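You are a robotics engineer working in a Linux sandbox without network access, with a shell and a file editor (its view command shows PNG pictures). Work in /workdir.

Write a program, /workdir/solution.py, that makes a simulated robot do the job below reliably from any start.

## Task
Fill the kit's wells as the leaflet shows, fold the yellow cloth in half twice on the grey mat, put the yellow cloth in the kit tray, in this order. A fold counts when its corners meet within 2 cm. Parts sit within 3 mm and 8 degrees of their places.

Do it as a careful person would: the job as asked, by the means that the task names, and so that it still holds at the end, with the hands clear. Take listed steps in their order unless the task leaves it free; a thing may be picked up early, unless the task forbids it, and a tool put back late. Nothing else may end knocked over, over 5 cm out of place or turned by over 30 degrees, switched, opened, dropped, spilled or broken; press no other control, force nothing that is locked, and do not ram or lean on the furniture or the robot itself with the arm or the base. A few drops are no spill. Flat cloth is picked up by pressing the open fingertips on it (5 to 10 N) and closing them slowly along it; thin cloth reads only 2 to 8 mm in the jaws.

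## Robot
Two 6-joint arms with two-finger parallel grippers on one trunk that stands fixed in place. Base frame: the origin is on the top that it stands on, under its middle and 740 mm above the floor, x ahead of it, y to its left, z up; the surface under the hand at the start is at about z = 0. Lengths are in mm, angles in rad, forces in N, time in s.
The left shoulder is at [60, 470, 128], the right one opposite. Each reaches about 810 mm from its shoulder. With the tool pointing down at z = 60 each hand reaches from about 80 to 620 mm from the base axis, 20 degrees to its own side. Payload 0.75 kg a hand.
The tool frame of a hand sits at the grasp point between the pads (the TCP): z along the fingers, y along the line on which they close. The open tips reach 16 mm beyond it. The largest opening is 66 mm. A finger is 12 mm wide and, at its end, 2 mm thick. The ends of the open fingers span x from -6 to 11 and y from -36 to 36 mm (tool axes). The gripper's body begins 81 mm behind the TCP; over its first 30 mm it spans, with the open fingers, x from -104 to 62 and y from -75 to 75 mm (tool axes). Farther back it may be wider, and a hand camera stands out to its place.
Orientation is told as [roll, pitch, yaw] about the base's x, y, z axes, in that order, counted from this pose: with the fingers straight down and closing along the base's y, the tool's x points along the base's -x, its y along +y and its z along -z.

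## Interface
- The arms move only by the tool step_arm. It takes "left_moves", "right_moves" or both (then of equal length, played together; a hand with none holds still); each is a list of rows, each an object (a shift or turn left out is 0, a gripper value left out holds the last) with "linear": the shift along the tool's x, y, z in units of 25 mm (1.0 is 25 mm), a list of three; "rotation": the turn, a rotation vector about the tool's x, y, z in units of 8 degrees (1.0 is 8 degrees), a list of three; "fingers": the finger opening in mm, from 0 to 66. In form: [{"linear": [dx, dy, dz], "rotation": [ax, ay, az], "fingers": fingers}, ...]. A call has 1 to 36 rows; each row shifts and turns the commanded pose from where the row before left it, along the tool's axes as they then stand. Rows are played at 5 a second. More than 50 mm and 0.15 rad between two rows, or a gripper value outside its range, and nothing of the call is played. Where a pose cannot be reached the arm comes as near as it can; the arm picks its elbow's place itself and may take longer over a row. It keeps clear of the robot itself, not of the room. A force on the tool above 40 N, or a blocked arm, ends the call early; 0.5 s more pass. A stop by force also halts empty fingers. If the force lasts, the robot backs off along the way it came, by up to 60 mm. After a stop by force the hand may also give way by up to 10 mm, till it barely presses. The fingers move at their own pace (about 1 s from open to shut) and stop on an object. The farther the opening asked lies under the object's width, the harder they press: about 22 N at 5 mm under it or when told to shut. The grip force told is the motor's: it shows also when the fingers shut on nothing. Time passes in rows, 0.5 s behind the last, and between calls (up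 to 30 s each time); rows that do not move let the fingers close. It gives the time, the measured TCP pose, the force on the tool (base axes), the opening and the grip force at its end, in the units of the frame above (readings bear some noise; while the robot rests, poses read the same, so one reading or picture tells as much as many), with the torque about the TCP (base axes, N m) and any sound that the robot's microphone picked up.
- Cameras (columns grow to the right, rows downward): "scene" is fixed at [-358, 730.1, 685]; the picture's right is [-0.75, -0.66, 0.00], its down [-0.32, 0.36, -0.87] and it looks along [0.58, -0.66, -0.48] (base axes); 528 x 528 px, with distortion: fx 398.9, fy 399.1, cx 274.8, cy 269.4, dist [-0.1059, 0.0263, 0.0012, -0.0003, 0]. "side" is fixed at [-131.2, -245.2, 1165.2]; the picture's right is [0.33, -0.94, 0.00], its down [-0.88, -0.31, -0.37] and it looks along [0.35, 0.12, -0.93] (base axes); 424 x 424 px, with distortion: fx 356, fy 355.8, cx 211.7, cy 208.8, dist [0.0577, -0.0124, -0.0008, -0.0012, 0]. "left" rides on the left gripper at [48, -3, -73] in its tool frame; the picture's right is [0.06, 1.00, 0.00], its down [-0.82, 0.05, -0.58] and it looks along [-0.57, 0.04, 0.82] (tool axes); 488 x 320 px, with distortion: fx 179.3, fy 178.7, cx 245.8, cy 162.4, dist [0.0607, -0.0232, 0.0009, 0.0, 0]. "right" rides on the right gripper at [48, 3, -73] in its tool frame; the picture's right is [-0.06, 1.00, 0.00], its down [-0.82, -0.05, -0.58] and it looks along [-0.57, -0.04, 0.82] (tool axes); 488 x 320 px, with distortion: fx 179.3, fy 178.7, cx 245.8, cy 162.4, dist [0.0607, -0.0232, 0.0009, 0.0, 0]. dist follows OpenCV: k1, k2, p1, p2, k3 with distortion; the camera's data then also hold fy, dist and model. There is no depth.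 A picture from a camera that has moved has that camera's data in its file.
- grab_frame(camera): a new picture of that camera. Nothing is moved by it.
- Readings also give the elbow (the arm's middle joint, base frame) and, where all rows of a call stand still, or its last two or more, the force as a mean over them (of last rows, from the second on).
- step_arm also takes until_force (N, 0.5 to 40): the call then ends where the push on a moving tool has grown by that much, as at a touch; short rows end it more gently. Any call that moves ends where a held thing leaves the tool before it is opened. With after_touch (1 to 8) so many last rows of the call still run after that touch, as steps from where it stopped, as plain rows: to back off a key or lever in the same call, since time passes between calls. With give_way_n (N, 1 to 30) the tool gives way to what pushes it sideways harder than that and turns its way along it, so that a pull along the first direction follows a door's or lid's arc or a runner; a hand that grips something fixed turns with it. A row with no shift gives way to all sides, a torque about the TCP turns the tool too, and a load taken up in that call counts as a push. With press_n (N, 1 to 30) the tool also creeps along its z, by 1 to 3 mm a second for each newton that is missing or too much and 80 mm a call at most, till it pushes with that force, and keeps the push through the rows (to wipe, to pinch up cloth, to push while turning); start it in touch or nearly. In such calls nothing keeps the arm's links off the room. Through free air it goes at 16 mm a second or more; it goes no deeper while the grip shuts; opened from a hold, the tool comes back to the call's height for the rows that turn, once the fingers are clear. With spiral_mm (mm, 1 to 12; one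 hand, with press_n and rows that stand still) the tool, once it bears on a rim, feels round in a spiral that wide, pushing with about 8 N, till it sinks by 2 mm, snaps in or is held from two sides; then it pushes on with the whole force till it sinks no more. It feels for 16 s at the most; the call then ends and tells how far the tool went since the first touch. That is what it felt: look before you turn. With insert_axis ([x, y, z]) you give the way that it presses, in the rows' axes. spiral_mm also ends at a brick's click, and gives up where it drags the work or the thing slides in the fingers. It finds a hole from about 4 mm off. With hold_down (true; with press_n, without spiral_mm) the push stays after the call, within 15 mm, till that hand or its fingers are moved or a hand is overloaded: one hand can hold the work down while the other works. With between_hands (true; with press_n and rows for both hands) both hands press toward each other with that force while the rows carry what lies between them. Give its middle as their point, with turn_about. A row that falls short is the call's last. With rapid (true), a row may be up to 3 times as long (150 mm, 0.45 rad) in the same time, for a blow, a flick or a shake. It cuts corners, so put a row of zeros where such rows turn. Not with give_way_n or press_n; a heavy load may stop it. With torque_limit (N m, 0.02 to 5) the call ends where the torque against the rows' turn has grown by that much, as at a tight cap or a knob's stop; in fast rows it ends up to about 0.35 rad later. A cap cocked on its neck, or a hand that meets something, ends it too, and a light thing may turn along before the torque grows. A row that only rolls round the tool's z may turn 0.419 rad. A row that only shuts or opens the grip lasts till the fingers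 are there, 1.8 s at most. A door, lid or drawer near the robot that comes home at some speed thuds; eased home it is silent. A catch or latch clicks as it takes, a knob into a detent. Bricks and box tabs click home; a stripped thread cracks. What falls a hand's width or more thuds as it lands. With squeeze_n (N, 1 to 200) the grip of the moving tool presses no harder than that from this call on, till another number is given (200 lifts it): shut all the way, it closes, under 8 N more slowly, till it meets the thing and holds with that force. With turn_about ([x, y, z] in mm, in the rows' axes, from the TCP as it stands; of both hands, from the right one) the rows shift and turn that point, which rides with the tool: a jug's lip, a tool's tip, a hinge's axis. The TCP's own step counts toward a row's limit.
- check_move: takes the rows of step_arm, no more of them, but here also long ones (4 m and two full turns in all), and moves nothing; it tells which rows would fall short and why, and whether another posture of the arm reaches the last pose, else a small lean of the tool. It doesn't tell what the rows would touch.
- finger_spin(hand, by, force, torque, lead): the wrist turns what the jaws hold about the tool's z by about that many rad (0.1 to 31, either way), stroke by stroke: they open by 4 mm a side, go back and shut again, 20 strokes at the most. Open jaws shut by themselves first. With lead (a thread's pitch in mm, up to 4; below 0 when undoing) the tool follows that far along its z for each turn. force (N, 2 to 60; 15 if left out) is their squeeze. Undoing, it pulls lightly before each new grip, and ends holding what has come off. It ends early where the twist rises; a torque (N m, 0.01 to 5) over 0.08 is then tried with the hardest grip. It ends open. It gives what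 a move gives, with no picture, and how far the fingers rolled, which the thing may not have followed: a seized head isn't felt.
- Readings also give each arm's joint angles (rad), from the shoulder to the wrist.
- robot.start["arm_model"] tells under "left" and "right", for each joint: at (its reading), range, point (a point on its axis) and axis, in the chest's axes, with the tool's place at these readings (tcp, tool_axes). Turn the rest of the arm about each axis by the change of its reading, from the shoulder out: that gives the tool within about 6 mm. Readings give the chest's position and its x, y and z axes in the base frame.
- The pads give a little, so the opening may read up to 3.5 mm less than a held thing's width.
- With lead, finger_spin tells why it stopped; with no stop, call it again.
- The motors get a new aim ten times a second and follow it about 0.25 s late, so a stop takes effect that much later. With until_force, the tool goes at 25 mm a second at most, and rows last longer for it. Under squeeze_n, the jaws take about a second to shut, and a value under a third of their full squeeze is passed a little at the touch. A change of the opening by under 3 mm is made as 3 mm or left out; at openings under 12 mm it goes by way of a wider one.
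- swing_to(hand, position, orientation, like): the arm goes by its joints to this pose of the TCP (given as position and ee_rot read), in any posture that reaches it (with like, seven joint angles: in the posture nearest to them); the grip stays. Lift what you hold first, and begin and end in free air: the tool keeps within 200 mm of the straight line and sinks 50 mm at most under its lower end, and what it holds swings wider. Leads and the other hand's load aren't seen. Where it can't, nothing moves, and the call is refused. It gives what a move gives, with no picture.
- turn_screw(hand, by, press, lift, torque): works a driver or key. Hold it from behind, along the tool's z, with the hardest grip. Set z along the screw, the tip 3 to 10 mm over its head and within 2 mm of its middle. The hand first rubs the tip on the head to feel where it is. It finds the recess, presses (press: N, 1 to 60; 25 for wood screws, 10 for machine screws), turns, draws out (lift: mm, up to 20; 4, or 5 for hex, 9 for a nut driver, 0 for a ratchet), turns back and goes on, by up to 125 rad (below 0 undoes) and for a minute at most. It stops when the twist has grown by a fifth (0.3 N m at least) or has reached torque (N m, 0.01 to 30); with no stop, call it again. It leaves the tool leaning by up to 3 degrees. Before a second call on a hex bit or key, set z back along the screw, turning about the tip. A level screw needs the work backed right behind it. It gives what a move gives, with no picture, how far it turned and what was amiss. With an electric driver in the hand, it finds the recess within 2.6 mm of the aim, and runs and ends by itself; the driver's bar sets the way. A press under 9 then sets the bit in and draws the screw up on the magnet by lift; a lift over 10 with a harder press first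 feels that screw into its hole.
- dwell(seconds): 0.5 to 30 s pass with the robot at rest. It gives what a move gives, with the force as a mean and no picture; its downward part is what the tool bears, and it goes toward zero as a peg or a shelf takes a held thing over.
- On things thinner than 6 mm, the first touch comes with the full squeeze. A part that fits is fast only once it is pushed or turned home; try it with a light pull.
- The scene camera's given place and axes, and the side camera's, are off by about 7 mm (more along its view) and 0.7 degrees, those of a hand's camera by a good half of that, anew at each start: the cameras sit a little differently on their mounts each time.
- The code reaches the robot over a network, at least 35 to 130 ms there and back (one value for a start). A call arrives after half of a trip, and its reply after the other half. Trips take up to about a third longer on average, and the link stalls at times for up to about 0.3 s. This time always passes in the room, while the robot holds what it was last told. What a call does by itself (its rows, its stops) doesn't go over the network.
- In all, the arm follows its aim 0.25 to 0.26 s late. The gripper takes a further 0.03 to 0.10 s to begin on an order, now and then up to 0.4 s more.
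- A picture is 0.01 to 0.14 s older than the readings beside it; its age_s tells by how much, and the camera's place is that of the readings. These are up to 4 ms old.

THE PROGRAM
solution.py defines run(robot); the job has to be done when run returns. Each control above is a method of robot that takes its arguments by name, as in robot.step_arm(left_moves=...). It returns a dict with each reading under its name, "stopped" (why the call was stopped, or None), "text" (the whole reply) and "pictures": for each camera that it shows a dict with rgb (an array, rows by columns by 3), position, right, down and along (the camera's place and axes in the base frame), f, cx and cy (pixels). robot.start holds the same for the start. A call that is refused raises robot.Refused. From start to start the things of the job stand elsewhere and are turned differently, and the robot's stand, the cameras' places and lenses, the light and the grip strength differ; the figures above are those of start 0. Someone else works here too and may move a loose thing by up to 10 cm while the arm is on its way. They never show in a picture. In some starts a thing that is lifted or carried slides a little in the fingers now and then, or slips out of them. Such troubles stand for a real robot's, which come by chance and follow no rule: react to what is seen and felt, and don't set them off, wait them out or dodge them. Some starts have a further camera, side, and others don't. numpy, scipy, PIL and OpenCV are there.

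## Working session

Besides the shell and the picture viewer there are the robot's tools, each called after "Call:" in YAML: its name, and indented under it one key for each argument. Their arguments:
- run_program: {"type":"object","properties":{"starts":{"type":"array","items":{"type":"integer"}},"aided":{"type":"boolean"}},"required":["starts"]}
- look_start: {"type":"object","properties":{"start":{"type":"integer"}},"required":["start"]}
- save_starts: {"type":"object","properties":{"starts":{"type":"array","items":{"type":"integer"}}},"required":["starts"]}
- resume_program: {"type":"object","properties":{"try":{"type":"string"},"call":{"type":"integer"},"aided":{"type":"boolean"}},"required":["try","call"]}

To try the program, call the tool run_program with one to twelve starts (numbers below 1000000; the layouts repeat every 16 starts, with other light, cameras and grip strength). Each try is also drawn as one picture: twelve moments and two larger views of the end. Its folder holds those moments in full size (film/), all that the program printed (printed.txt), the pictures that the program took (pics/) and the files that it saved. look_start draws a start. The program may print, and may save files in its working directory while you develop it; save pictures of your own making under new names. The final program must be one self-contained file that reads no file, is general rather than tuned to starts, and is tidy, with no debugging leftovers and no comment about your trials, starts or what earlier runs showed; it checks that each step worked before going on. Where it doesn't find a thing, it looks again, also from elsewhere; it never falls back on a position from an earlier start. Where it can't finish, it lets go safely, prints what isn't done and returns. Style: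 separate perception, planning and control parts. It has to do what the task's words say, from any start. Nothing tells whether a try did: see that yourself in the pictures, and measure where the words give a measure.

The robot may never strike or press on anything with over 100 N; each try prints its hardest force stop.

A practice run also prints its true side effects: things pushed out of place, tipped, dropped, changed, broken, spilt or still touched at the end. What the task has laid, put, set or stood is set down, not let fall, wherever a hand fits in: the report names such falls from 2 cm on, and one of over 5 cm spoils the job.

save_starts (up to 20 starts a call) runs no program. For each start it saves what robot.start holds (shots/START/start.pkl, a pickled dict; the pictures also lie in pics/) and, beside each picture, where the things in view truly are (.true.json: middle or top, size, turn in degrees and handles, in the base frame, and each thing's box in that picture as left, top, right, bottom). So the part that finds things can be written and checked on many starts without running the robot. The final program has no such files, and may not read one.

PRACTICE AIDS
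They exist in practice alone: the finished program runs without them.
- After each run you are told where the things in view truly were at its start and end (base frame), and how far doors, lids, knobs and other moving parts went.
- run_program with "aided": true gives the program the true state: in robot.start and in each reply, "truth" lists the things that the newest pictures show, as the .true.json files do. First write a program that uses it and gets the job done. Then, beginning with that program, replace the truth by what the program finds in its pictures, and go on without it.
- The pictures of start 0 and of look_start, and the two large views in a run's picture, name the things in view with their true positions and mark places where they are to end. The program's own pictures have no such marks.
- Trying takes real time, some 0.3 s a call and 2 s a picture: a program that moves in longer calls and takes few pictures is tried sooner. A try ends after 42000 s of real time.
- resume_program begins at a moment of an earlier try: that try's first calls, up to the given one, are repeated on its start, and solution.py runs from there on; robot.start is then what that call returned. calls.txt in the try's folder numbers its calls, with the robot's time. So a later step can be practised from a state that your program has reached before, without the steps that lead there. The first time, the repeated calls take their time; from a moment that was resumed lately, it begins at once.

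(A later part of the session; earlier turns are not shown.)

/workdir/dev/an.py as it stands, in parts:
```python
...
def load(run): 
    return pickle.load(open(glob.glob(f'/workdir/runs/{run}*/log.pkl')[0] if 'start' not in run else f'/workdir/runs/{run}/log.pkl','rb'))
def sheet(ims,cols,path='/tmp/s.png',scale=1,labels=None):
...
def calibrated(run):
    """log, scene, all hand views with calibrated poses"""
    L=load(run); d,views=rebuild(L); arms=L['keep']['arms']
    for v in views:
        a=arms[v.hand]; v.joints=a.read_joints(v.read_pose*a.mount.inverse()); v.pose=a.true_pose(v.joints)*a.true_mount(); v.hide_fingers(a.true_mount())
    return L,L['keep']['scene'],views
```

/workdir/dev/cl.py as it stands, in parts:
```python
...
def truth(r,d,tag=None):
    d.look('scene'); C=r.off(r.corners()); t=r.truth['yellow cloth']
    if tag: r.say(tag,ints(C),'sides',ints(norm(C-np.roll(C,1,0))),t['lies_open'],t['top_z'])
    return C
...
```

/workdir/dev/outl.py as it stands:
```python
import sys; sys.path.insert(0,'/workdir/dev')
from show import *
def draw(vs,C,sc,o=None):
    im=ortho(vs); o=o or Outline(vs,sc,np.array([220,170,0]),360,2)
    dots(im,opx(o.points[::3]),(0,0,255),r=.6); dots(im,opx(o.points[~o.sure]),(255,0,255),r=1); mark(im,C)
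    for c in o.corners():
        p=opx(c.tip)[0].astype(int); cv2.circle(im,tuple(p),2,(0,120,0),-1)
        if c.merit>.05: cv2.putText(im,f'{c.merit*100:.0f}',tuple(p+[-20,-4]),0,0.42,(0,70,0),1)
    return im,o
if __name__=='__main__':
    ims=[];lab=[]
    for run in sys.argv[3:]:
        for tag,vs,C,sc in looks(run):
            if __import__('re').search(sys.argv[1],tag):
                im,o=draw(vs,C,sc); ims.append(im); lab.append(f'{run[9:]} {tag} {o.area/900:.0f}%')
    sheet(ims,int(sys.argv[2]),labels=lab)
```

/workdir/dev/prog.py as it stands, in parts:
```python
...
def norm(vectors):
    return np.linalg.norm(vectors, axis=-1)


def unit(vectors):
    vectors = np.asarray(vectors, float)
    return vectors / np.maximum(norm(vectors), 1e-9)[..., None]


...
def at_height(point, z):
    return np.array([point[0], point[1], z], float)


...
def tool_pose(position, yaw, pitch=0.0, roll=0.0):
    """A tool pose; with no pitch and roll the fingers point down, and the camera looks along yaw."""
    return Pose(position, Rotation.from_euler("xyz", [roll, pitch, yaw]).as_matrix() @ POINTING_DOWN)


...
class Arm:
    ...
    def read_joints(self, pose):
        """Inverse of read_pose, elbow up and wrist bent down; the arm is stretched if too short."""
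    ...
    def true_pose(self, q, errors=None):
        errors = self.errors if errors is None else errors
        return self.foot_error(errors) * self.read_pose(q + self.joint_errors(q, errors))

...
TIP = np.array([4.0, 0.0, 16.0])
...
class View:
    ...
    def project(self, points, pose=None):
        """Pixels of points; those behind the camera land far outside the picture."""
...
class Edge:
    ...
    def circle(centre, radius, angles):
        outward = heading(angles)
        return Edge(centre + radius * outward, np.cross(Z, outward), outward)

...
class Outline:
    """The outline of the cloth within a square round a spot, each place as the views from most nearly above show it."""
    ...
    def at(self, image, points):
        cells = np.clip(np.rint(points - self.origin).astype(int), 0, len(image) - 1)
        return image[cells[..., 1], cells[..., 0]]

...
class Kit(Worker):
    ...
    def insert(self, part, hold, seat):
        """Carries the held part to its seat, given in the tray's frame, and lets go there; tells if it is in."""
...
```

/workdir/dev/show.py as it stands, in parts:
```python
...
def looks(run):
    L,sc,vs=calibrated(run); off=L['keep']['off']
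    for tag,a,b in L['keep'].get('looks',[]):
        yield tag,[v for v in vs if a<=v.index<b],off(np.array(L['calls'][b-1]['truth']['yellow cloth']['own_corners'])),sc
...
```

```bash
cd /workdir
grep -c . runs/018_start*/log.txt | tr '\n' ' '; for s in 32 35 39 42; do echo == $s; grep -v 'aim\|pinched\|options\|spread -\?[0-9]' runs/018_start$s/log.txt | sed 's/array//g; s/  */ /g' | awk '/LOOK/{sub(/\[\[.*\]\] /,"")} /spread hang/{sub(/\[\[.*/,"")} /spread pinch/{sub(/\[\[[^]]*\], \[[^]]*\], \[[^]]*\], \[[^]]*\]\] /,"")} {print}' | cut -c1-120 | head -32; done
```

```text
runs/018_start32/log.txt:107 runs/018_start33/log.txt:140 runs/018_start34/log.txt:101 runs/018_start35/log.txt:112 runs/018_start36/log.txt:106 runs/018_start37/log.txt:161 runs/018_start38/log.txt:111 runs/018_start39/log.txt:118 runs/018_start40/log.txt:103 runs/018_start41/log.txt:67 runs/018_start42/log.txt:117 runs/018_start43/log.txt:121 == 32
[0 0s] variant 0
[27 25s] agreeing [369, 2251]
[126 168s] square [225. 165. 0.] 0.0
[134 175s] LOOK heap 4 [86, 132, 154, 156, 233, 255] 0.34 63.0 | seen 31 [151, 235, 149, 139] 59
[134 175s] DRAG left [213.7 156.7 0. ] [347.5 377.2 0. ] c3@2 m0.79
[140 191s] MISSED
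[150 202s] LOOK open 4 [86, 133, 155, 157, 235, 257] 0.34 63.0 | seen 32 [156, 245, 168, 121] 60
[163 229s] MISSED
[167 233s] spread pinch [[-11, 112, 69], [-4, -105, 71]] [30.4, 30.4]
[176 247s] LOOK open 4 [87, 148, 150, 179, 224, 261] 0.34 62.0 | seen 31 [219, 99, 179, 171] 59
[176 247s] DRAG left [239. 149.6 0. ] [398.2 338.2 0. ] c3@3 m0.93
[183 264s] MISSED
[193 275s] LOOK open 4 [90, 133, 148, 167, 227, 244] 0.34 61.0 | seen 31 [158, 228, 165, 112] 56
[208 302s] spread pinch [[-9, 95, 6], [3, -95, 3]] [4.8, 2.0]
[211 310s] stretch 292 False [-2.2 -2.1 4.4] [1. 8.5 3. ]
[213 310s] spread hang 1 
[227 332s] LOOK open 4 [70, 164, 234, 267, 270, 302] 0.48 36.0 | seen 43 [200, 81, 255, 332] 28
[241 357s] spread pinch [[11, 117, 2], [21, -103, 1]] [1.8, 2.8]
[244 363s] stretch 230 True [-0.6 -1.2 -2.6] [-2.2 -6.6 -7. ]
[246 363s] spread hang 1 
[260 384s] LOOK open 4 [238, 257, 266, 287, 367, 374] 0.91 18.0 | seen 87 [260, 258, 278, 276] 21
[272 407s] MISSED
[276 411s] spread pinch [[3, 120, 68], [-4, -108, 67]] [30.2, 30.4]
[285 421s] LOOK open 4 [255, 260, 263, 291, 368, 388] 0.93 19.0 | seen 89 [262, 275, 287, 272] 20
[285 421s] FLAT False
[293 429s] LOOK open 4 [255, 260, 263, 291, 368, 388] 0.93 19.0 | seen 89 [261, 275, 287, 273] 20
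[305 455s] MISSED
[309 459s] spread pinch [[6, 123, 68], [1, -114, 66]] [29.8, 30.2]
[318 471s] LOOK open 4 [247, 263, 272, 283, 371, 382] 0.93 20.0 | seen 89 [261, 267, 278, 277] 22
[332 497s] spread pinch [[11, 120, 3], [4, -103, 2]] [1.2, 2.4]
[335 504s] stretch 238 True [ 1.7 1.2 -3.6] [-0.7 -5.7 -4.9]
[337 504s] spread hang -1 
== 35
[0 0s] variant 3
[27 25s] agreeing [368, 2028]
[111 155s] square [230. 165. 0.] 0.0
[119 162s] LOOK heap 4 [46, 88, 102, 127, 140, 169] 0.24 63.0 | seen 22 [138, 149, 118, 130] 44
[119 162s] DRAG left [280.8 198.5 0. ] [352.5 377.2 0. ] c3@3 m0.92
[136 192s] LOOK open 4 [111, 228, 275, 287, 288, 325] 0.66 49.0 | seen 63 [227, 150, 231, 283] 35
[149 221s] MISSED
[153 225s] spread pinch [[-16, 123, 74], [1, -114, 65]] [30.0, 29.8]
[162 240s] LOOK open 4 [113, 216, 277, 288, 290, 315] 0.67 45.0 | seen 64 [231, 148, 218, 284] 32
[177 269s] spread pinch [[3, 122, 3], [-6, -119, 4]] [1.9, 2.6]
[180 276s] stretch 275 True [ 2.1 -1.7 -5. ] [-3.5 -7.6 -9.2]
[182 276s] spread hang 1 
[196 296s] LOOK open 4 [142, 191, 259, 270, 273, 345] 0.58 34.0 | seen 56 [254, 168, 301, 180] 17
[211 320s] spread pinch [[13, 133, 3], [8, -125, 2]] [2.4, 2.4]
[214 328s] stretch 287 False [-0.2 -4. 4.4] [ 3.5 14.7 6.3]
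[216 328s] spread hang -1 
[230 348s] LOOK open 4 [95, 198, 254, 284, 287, 365] 0.7 23.0 | seen 66 [234, 279, 170, 303] 13
[245 372s] spread pinch [[18, 134, 3], [12, -130, 3]] [2.4, 4.3]
[248 378s] stretch 251 True [ 0.3 1.1 -0.6] [ -3. -11.5 -8. ]
[250 378s] spread hang -1 
[264 398s] LOOK open 4 [91, 209, 266, 285, 292, 361] 0.7 19.0 | seen 67 [244, 286, 176, 282] 13
[275 419s] STOP stopped in row 5 (right hand): the held thing left the tool; the commanded pose is now the measured one
[280 424s] spread pinch [[16, 120, 4], [19, -118, 6]] [2.4, 1.7]
[283 431s] stretch 249 True [ 2. 0. -5.6] [-3. -9.1 -7. ]
[285 431s] spread hang 1 
[299 451s] LOOK open 4 [245, 262, 264, 289, 358, 391] 0.88 27.0 | seen 83 [289, 261, 273, 265] 15
[299 451s] FLAT False
[307 459s] LOOK open 4 [245, 262, 264, 289, 358, 391] 0.88 27.0 | seen 83 [288, 261, 273, 261] 12
[321 483s] spread pinch [[21, 110, 2], [9, -118, 3]] [2.4, 4.6]
[324 490s] stretch 242 True [ 0.8 0.9 -3.8] [-1.2 -5.9 -5.4]
[326 490s] spread hang -1 
[340 512s] LOOK open 4 [208, 215, 268, 289, 348, 350] 0.85 21.0 | seen 82 [289, 246, 290, 243] 8
== 39
[0 0s] variant 3
[27 24s] agreeing [392, 2224]
[54 73s] STOP stopped in row 5 (right hand): the held thing left the tool; the commanded pose is now the measured one
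[60 81s] again air blower [333.1 -80.6 0. ]
[141 183s] square [230. 165. 0.] 0.0
[149 190s] LOOK heap 4 [93, 97, 113, 133, 169, 199] 0.31 62.0 | seen 27 [145, 170, 163, 119] 23
[149 190s] DRAG left [284.6 181.4 0. ] [403.2 338.2 0. ] c3@4 m0.84
[168 221s] LOOK open 4 [129, 218, 281, 287, 306, 317] 0.68 44.0 | seen 64 [97, 268, 279, 275] 24
[181 243s] LOOK open 4 [129, 218, 281, 287, 306, 317] 0.68 44.0 | seen 64 [95, 267, 280, 277] 24
[194 264s] LOOK open 4 [129, 218, 281, 287, 306, 317] 0.68 44.0 | seen 64 [94, 268, 278, 279] 25
[207 285s] LOOK open 4 [129, 218, 281, 287, 306, 317] 0.68 44.0 | seen 64 [94, 268, 279, 278] 24
[220 306s] LOOK open 4 [129, 218, 281, 287, 306, 317] 0.68 44.0 | seen 64 [97, 268, 279, 275] 25
[233 327s] LOOK open 4 [129, 218, 281, 287, 306, 317] 0.68 44.0 | seen 64 [94, 268, 280, 278] 24
[233 327s] FLAT False
[241 334s] LOOK open 4 [129, 218, 281, 287, 306, 317] 0.68 44.0 | seen 64 [95, 267, 279, 278] 24
[254 356s] LOOK open 4 [129, 218, 281, 287, 306, 317] 0.68 44.0 | seen 64 [92, 269, 278, 280] 25
[269 380s] spread pinch [[9, 126, 2], [8, -113, 4]] [2.5, 2.1]
[272 387s] stretch 260 True [ 1.7 1.8 -2.1] [-1.3 -7.6 -5.2]
[274 387s] spread hang -1 
[288 406s] LOOK open 4 [249, 251, 270, 292, 369, 383] 0.9 22.0 | seen 86 [263, 291, 261, 287] 4
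[303 431s] spread pinch [[16, 126, 4], [10, -118, 5]] [3.2, 1.6]
[306 437s] stretch 268 True [ 1.9 -2.1 0.2] [-1.7 -1.7 -2.2]
[308 437s] spread hang 1 
[322 456s] LOOK open 4 [235, 243, 281, 288, 370, 373] 0.9 13.0 | seen 86 [252, 296, 259, 285] 12
[334 479s] MISSED
[338 483s] spread pinch [[8, 126, 74], [4, -127, 71]] [29.7, 30.4]
[347 492s] LOOK open 4 [224, 238, 280, 288, 362, 370] 0.87 13.0 | seen 84 [251, 291, 250, 285] 9
[362 516s] spread pinch [[21, 126, 5], [11, -119, 5]] [2.5, 1.8]
[365 523s] stretch 264 True [ 1.2 -0.8 -3.5] [-2.5 -3.7 -5.1]
[367 523s] spread hang 1 
[381 541s] LOOK open 4 [176, 183, 273, 288, 318, 347] 0.8 16.0 | seen 76 [229, 291, 225, 289] 7
[396 564s] spread pinch [[12, 124, 4], [17, -124, 4]] [2.3, 3.2]
== 42
[0 0s] variant 2
[27 25s] agreeing [371, 2305]
[107 145s] square [230. 165. 0.] 0.0
[115 153s] LOOK heap 4 [57, 84, 96, 129, 172, 185] 0.23 64.0 | seen 19 [71, 127, 163, 170] 33
[115 153s] DRAG left [200.8 144. 0. ] [352.5 377.2 0. ] c3@55 m0.57
[132 185s] LOOK open 4 [162, 203, 247, 260, 269, 368] 0.69 27.0 | seen 66 [177, 244, 257, 270] 37
[145 212s] MISSED
[149 216s] spread pinch [[-14, 109, 69], [-15, -106, 71]] [30.2, 29.8]
[158 228s] LOOK open 4 [162, 199, 245, 259, 277, 371] 0.69 27.0 | seen 66 [183, 241, 256, 277] 30
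[173 258s] spread pinch [[14, 101, 6], [21, -98, 5]] [2.1, 1.9]
[176 266s] stretch 257 True [ 0.7 -1.8 -2.4] [-2.4 -6. -7. ]
[178 266s] spread hang 1 
[192 286s] LOOK open 4 [233, 238, 256, 297, 330, 389] 0.82 20.0 | seen 78 [253, 266, 246, 295] 17
[207 310s] spread pinch [[16, 107, 2], [-8, -101, 2]] [1.9, 1.9]
[210 317s] stretch 206 True [ 0. 2.4 -1.6] [1.9 3.9 3. ]
[212 317s] spread hang -1 
[226 337s] LOOK open 4 [241, 246, 282, 296, 362, 388] 0.88 20.0 | seen 84 [285, 240, 258, 293] 30
[239 362s] MISSED
[243 366s] spread pinch [[-18, 126, 73], [-20, -133, 67]] [30.0, 29.6]
[252 377s] LOOK open 4 [238, 247, 275, 291, 356, 384] 0.88 20.0 | seen 84 [283, 239, 261, 289] 33
[267 403s] spread pinch [[15, 119, 3], [10, -116, 2]] [1.7, 2.1]
[268 405s] STOP stopped in row 4 (left hand): the held thing left the tool; the commanded pose is now the measured one
[271 408s] spread hang 1 
[285 430s] LOOK open 4 [40, 53, 91, 203, 205, 230] 0.38 32.0 | seen 36 [259, 137, 273, 51] 43
[285 430s] FLAT False
[293 438s] LOOK open 4 [40, 53, 91, 203, 205, 230] 0.38 32.0 | seen 36 [259, 136, 274, 50] 44
[293 438s] DRAG left [149.5 130.3 0. ] [ 56.8 338.2 0. ] c2@17 m0.00
[300 458s] MISSED
[310 471s] LOOK open 4 [44, 50, 90, 197, 200, 226] 0.39 33.0 | seen 36 [256, 134, 274, 53] 44
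[324 496s] spread pinch [[21, 126, 4], [19, -118, 3]] [2.3, 2.9]
[327 503s] stretch 292 False [ 0. -3.5 3.4] [ 3.1 12.6 7.8]
[329 503s] spread hang -1 
```

```bash
cd /workdir && python3 - <<'E'
import sys; sys.path.insert(0,'/workdir/dev')
from outl import *
ims=[];lab=[]
for s in (32,35,39,42):
    for k,(tag,vs,C,sc) in enumerate(list(looks(f'018_start{s}'))[:8]):
        im,o=draw(vs,C,sc); ims.append(im[40:360,20:370]); lab.append(f'{s} {k} {o.area/900:.0f}%')
    while len(ims)%8: ims.append(ims[-1]*0); lab.append('')
sheet(ims,8,labels=lab,scale=0.7)
E
```

```text
(no output)
```

View /tmp/s.png

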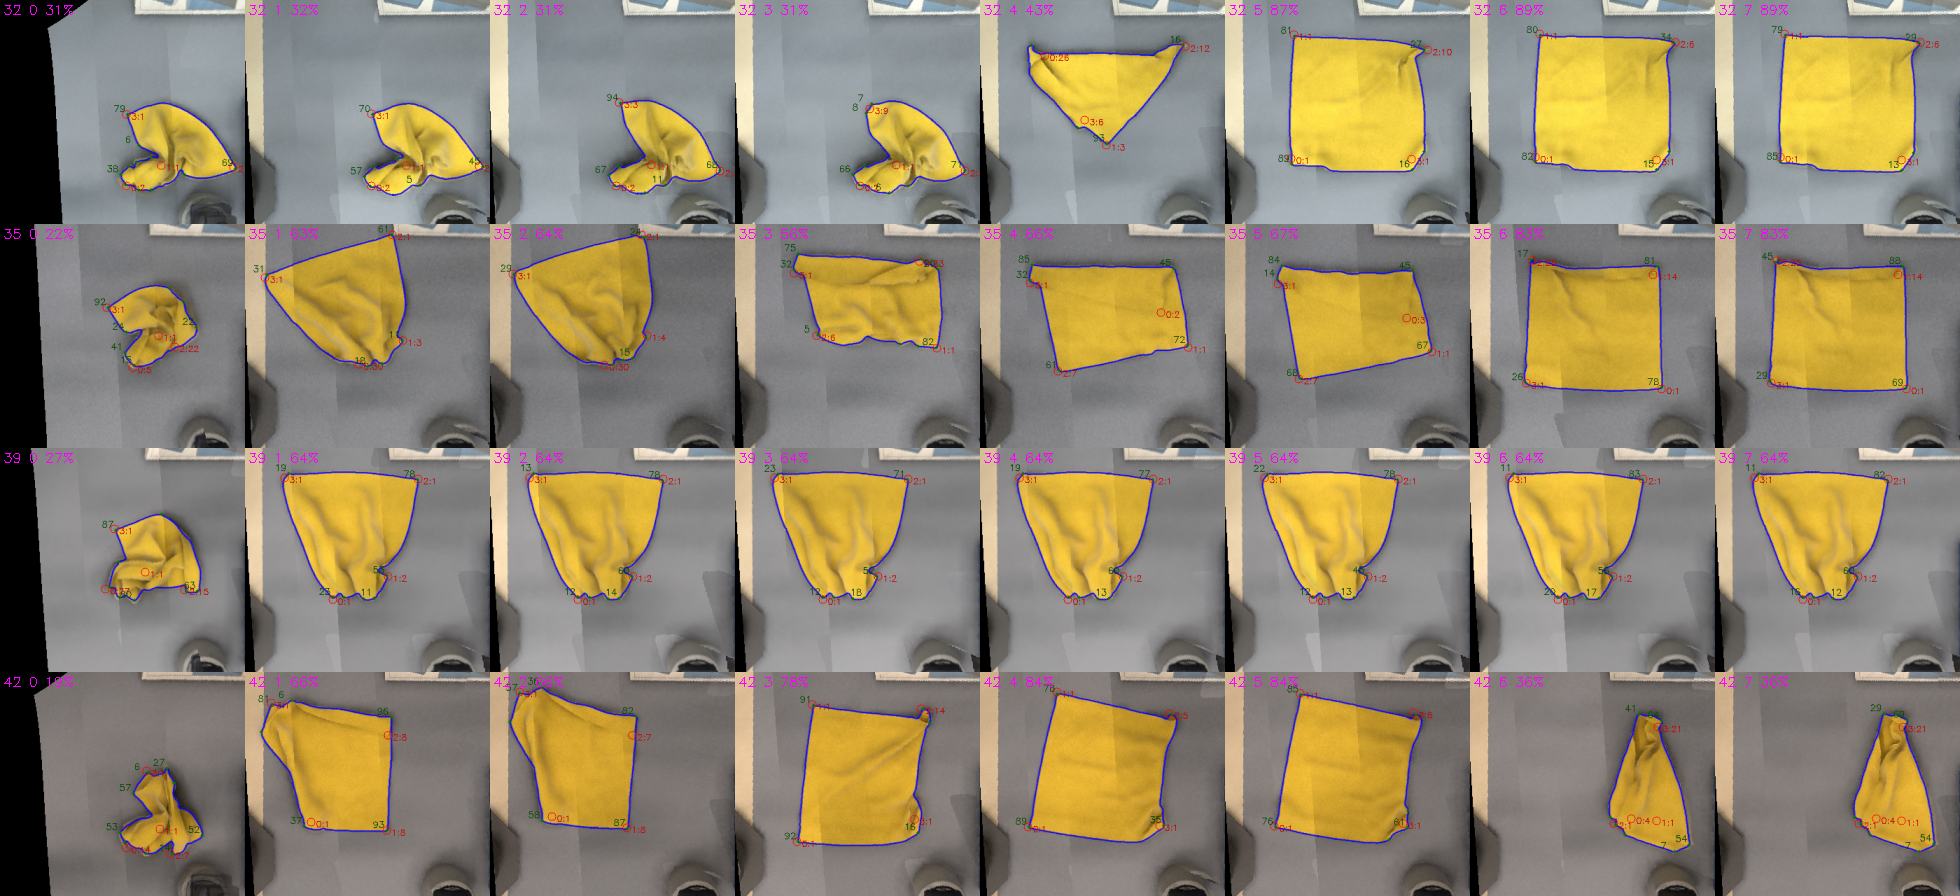

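```bash
cd /workdir && cat > dev/pinches.py <<'E'
import sys; sys.path.insert(0,'/workdir/dev')
from an import *
def tool(L,i,hand):
    r=L['calls'][i]['reply']; arm=L['keep']['arms'][hand]; e=r[hand+'_ee_rot']
    return arm.true_pose(arm.read_joints(tool_pose(r[hand+'_position'],e[2],e[1],e[0])))
def pinches(run):
    L,sc,vs=calibrated(run); calls=L['calls']; off=L['keep']['off']
    for i,c in enumerate(calls):
        for hand in ('left','right'):
            rows=c['kw'].get(hand+'_moves')
            if 'press_n' in c['kw'] and rows and 'fingers' not in rows[0]:
                j=i+1
                while j+1<len(calls) and 'press_n' in calls[j+1]['kw'] and 'fingers' in (calls[j+1]['kw'].get(hand+'_moves') or [{}])[0]: j+=1
                if j>=len(calls): continue
                a,b=tool(L,i,hand),tool(L,j,hand); gap=c['reply'][hand+'_finger_gap']; v=[v for v in vs if v.index<i and v.hand==hand][-1]
                o=Outline([v],sc,a(TIP),80,1); F=[a(TIP+s*gap/2*Y) for s in (1,-1)]
                side=1 if sum(x.get('linear',[0,0,0])[1] for x in calls[i+1]['kw'][hand+'_moves'])>0 else -1
                def depth(p): return norm((o.points-p)[:,:2]).min()*(1 if o.at(o.mask,p) else -1)
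                C=off(np.array(v.truth['yellow cloth']['own_corners'])); k=norm((C-a(TIP))[:,:2]).argmin()
                yield dict(run=run,i=i,j=j,hand=hand,a=a,b=b,side=side,gap0=gap,gap=calls[j]['reply'][hand+'_finger_gap'],view=v,o=o,C=C,k=k,L=L,
                    inner=depth(a(TIP+side*gap/2*Y)),outer=depth(a(TIP-side*gap/2*Y)),end=depth(b(TIP)),lean=np.degrees(np.arcsin(a.R[2,0])),roll=np.degrees(np.arcsin(side*a.R[2,1])),
                    z=a(TIP)[2],zb=b(TIP)[2],cd=norm((C[k]-a(TIP))[:2]),cz=C[k][2],f=calls[i]['reply'][hand+'_wrist_force'][2],f2=calls[j]['reply'][hand+'_wrist_force'][2])
if __name__=='__main__':
    R=[]
    for run in sorted(glob.glob(f'/workdir/runs/{sys.argv[1]}_start*')):
        for p in pinches(run.split('/')[-1]):
            v=p['view']; a=p['a']; G=np.stack(np.meshgrid(np.arange(-45,45,.6),np.arange(-45,45,.6)),-1); ex=unit(p['side']*a.R[:,1]*[1,1,0]); ey=np.cross(ex,Z)
            W=at_height(a(TIP),1.5)+G[...,:1]*ex+G[...,1:]*ey; im=cv2.remap(np.clip(v.rgb,0,255).astype(np.uint8),v.project(W).astype(np.float32),None,cv2.INTER_LINEAR)
            for q,col in ((a(TIP+p['gap0']/2*Y),(255,0,0)),(a(TIP-p['gap0']/2*Y),(255,0,0)),(p['b'](TIP),(0,0,255))):
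                for t in (-5,0,5): d=q+t*unit(a.R[:,0]*[1,1,0])-a(TIP); cv2.circle(im,(int((d@ex+45)/.6),int((d@ey+45)/.6)),1,col,-1)
            p['im']=im
            R.append({k:x for k,x in p.items() if k not in('view','o','L')})
    pickle.dump(R,open(f'/tmp/pinches_{sys.argv[1]}.pkl','wb'))
E
python3 dev/pinches.py 018 && cat > /tmp/a.py <<'E'
import sys; sys.path.insert(0,'/workdir/dev')
from an import *
R=pickle.load(open('/tmp/pinches_018.pkl','rb')); print(len(R))
g=lambda k:np.array([r[k] for r in R]); ok=g('gap')>.7; left=g('hand')=='left'
print('ok',ok.mean(),'left',ok[left].mean(),'right',ok[~left].mean())
for k,bins in (('inner',[-99,8,12,15,18,21,25,99]),('outer',[-99,-12,-9,-6,-3,0,99]),('end',[-99,6,9,12,15,18,99]),('lean',[-99,-40,-30,-18,-6,6,18,30,40,99]),('roll',[-99,-3,-1.5,0,1.5,3,99]),('z',[-9,1,2,3,4,6,99]),('zb',[-9,1,2,3,4,6,99]),('f',[-99,3,6,9,12,99])):
    idx=np.digitize(g(k),bins); print(k,' '.join(f'<{b}:{ok[idx==i+1].sum()}/{(idx==i+1).sum()}' for i,b in enumerate(bins[1:])))
M=[r for r in R if r['gap']<=.7]
sheet([r['im'] for r in M][:48],12,labels=[f"{r['run'][9:]}{r['hand'][0]} l{r['lean']:.0f} z{r['z']:.0f},{r['zb']:.0f}" for r in M])
E
python3 /tmp/a.py; grep -h "aim" runs/018_start39/log.txt | sed -n 2,5p
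```

```text
190
ok 0.7263157894736842 left 0.7454545454545455 right 0.7
inner <8:12/18 <12:7/10 <15:11/15 <18:31/47 <21:71/92 <25:3/4 <99:0/1
outer <-12:2/7 <-9:32/43 <-6:81/108 <-3:19/25 <0:1/3 <99:0/1
end <6:6/11 <9:9/13 <12:21/30 <15:52/61 <18:36/58 <99:11/14
lean <-40:1/1 <-30:4/4 <-18:8/11 <-6:32/43 <6:71/95 <18:16/18 <30:4/5 <40:1/5 <99:1/8
roll <-3:1/2 <-1.5:0/1 <0:71/105 <1.5:66/82 <3:0/0 <99:0/0
z <1:0/0 <2:22/27 <3:40/52 <4:38/46 <6:25/35 <99:10/26
zb <1:0/0 <2:20/28 <3:36/48 <4:42/54 <6:31/39 <99:6/17
f <3:9/23 <6:24/37 <9:37/45 <12:29/37 <99:39/48
[172 233s] aim right [0. 0. 0.] 0.75 0.75 [85.9  0.2  1.7]
[185 254s] aim right [0. 0. 0.] 0.81 0.81 [87.2  0.1  1.5]
[198 275s] aim right [0. 0. 0.] 0.76 0.76 [86.   0.2  1.6]
[211 296s] aim right [0. 0. 0.] 0.74 0.74 [86.2  0.2  1.7]
```

View /tmp/s.png

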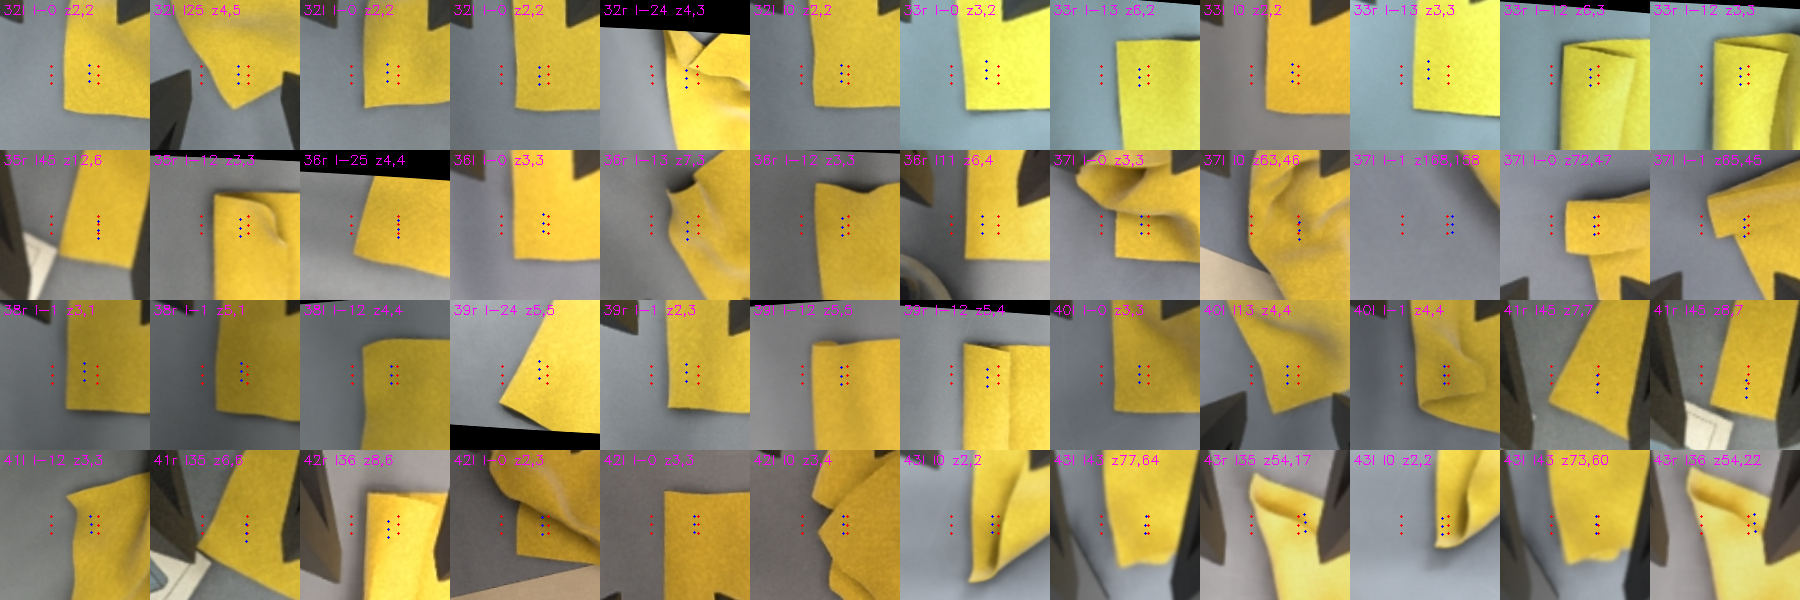

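```bash
cd /workdir; wc -l src/*.py dev/*.py; ls runs | tail -30
```

```text
   242 src/10_geometry.py
    55 src/20_parts.py
   221 src/30_views.py
   173 src/35_scene.py
   119 src/40_find_parts.py
   112 src/45_find_cloth.py
   225 src/50_paths.py
   287 src/55_cloth_plans.py
   221 src/60_control.py
    36 src/80_job.py
   125 src/82_kit.py
   197 src/84_cloth.py
    45 dev/an.py
    27 dev/ana.py
     2 dev/build.py
    13 dev/calall.py
     9 dev/calls.py
    74 dev/cl.py
     8 dev/e2.py
    63 dev/errfit.py
    42 dev/fingerfit.py
    20 dev/fr.py
    32 dev/harness.py
    82 dev/lib.py
    10 dev/moved.py
    16 dev/outl.py
    33 dev/pinches.py
    49 dev/proffit.py
  2017 dev/prog.py
    39 dev/show.py
    12 dev/snaps.py
    32 dev/trayba.py
    76 dev/trayfit.py
    13 dev/zoom.py
  4727 total
012_start5
012_start6
012_start7
012_start8
012_start9
013_start16
013_start17
013_start18
013_start19
013_start20
013_start21
013_start22
013_start23
013_start24
014_start20
015_start20
016_start20
017_start20
018_start32
018_start33
018_start34
018_start35
018_start36
018_start37
018_start38
018_start39
018_start40
018_start41
018_start42
018_start43
```

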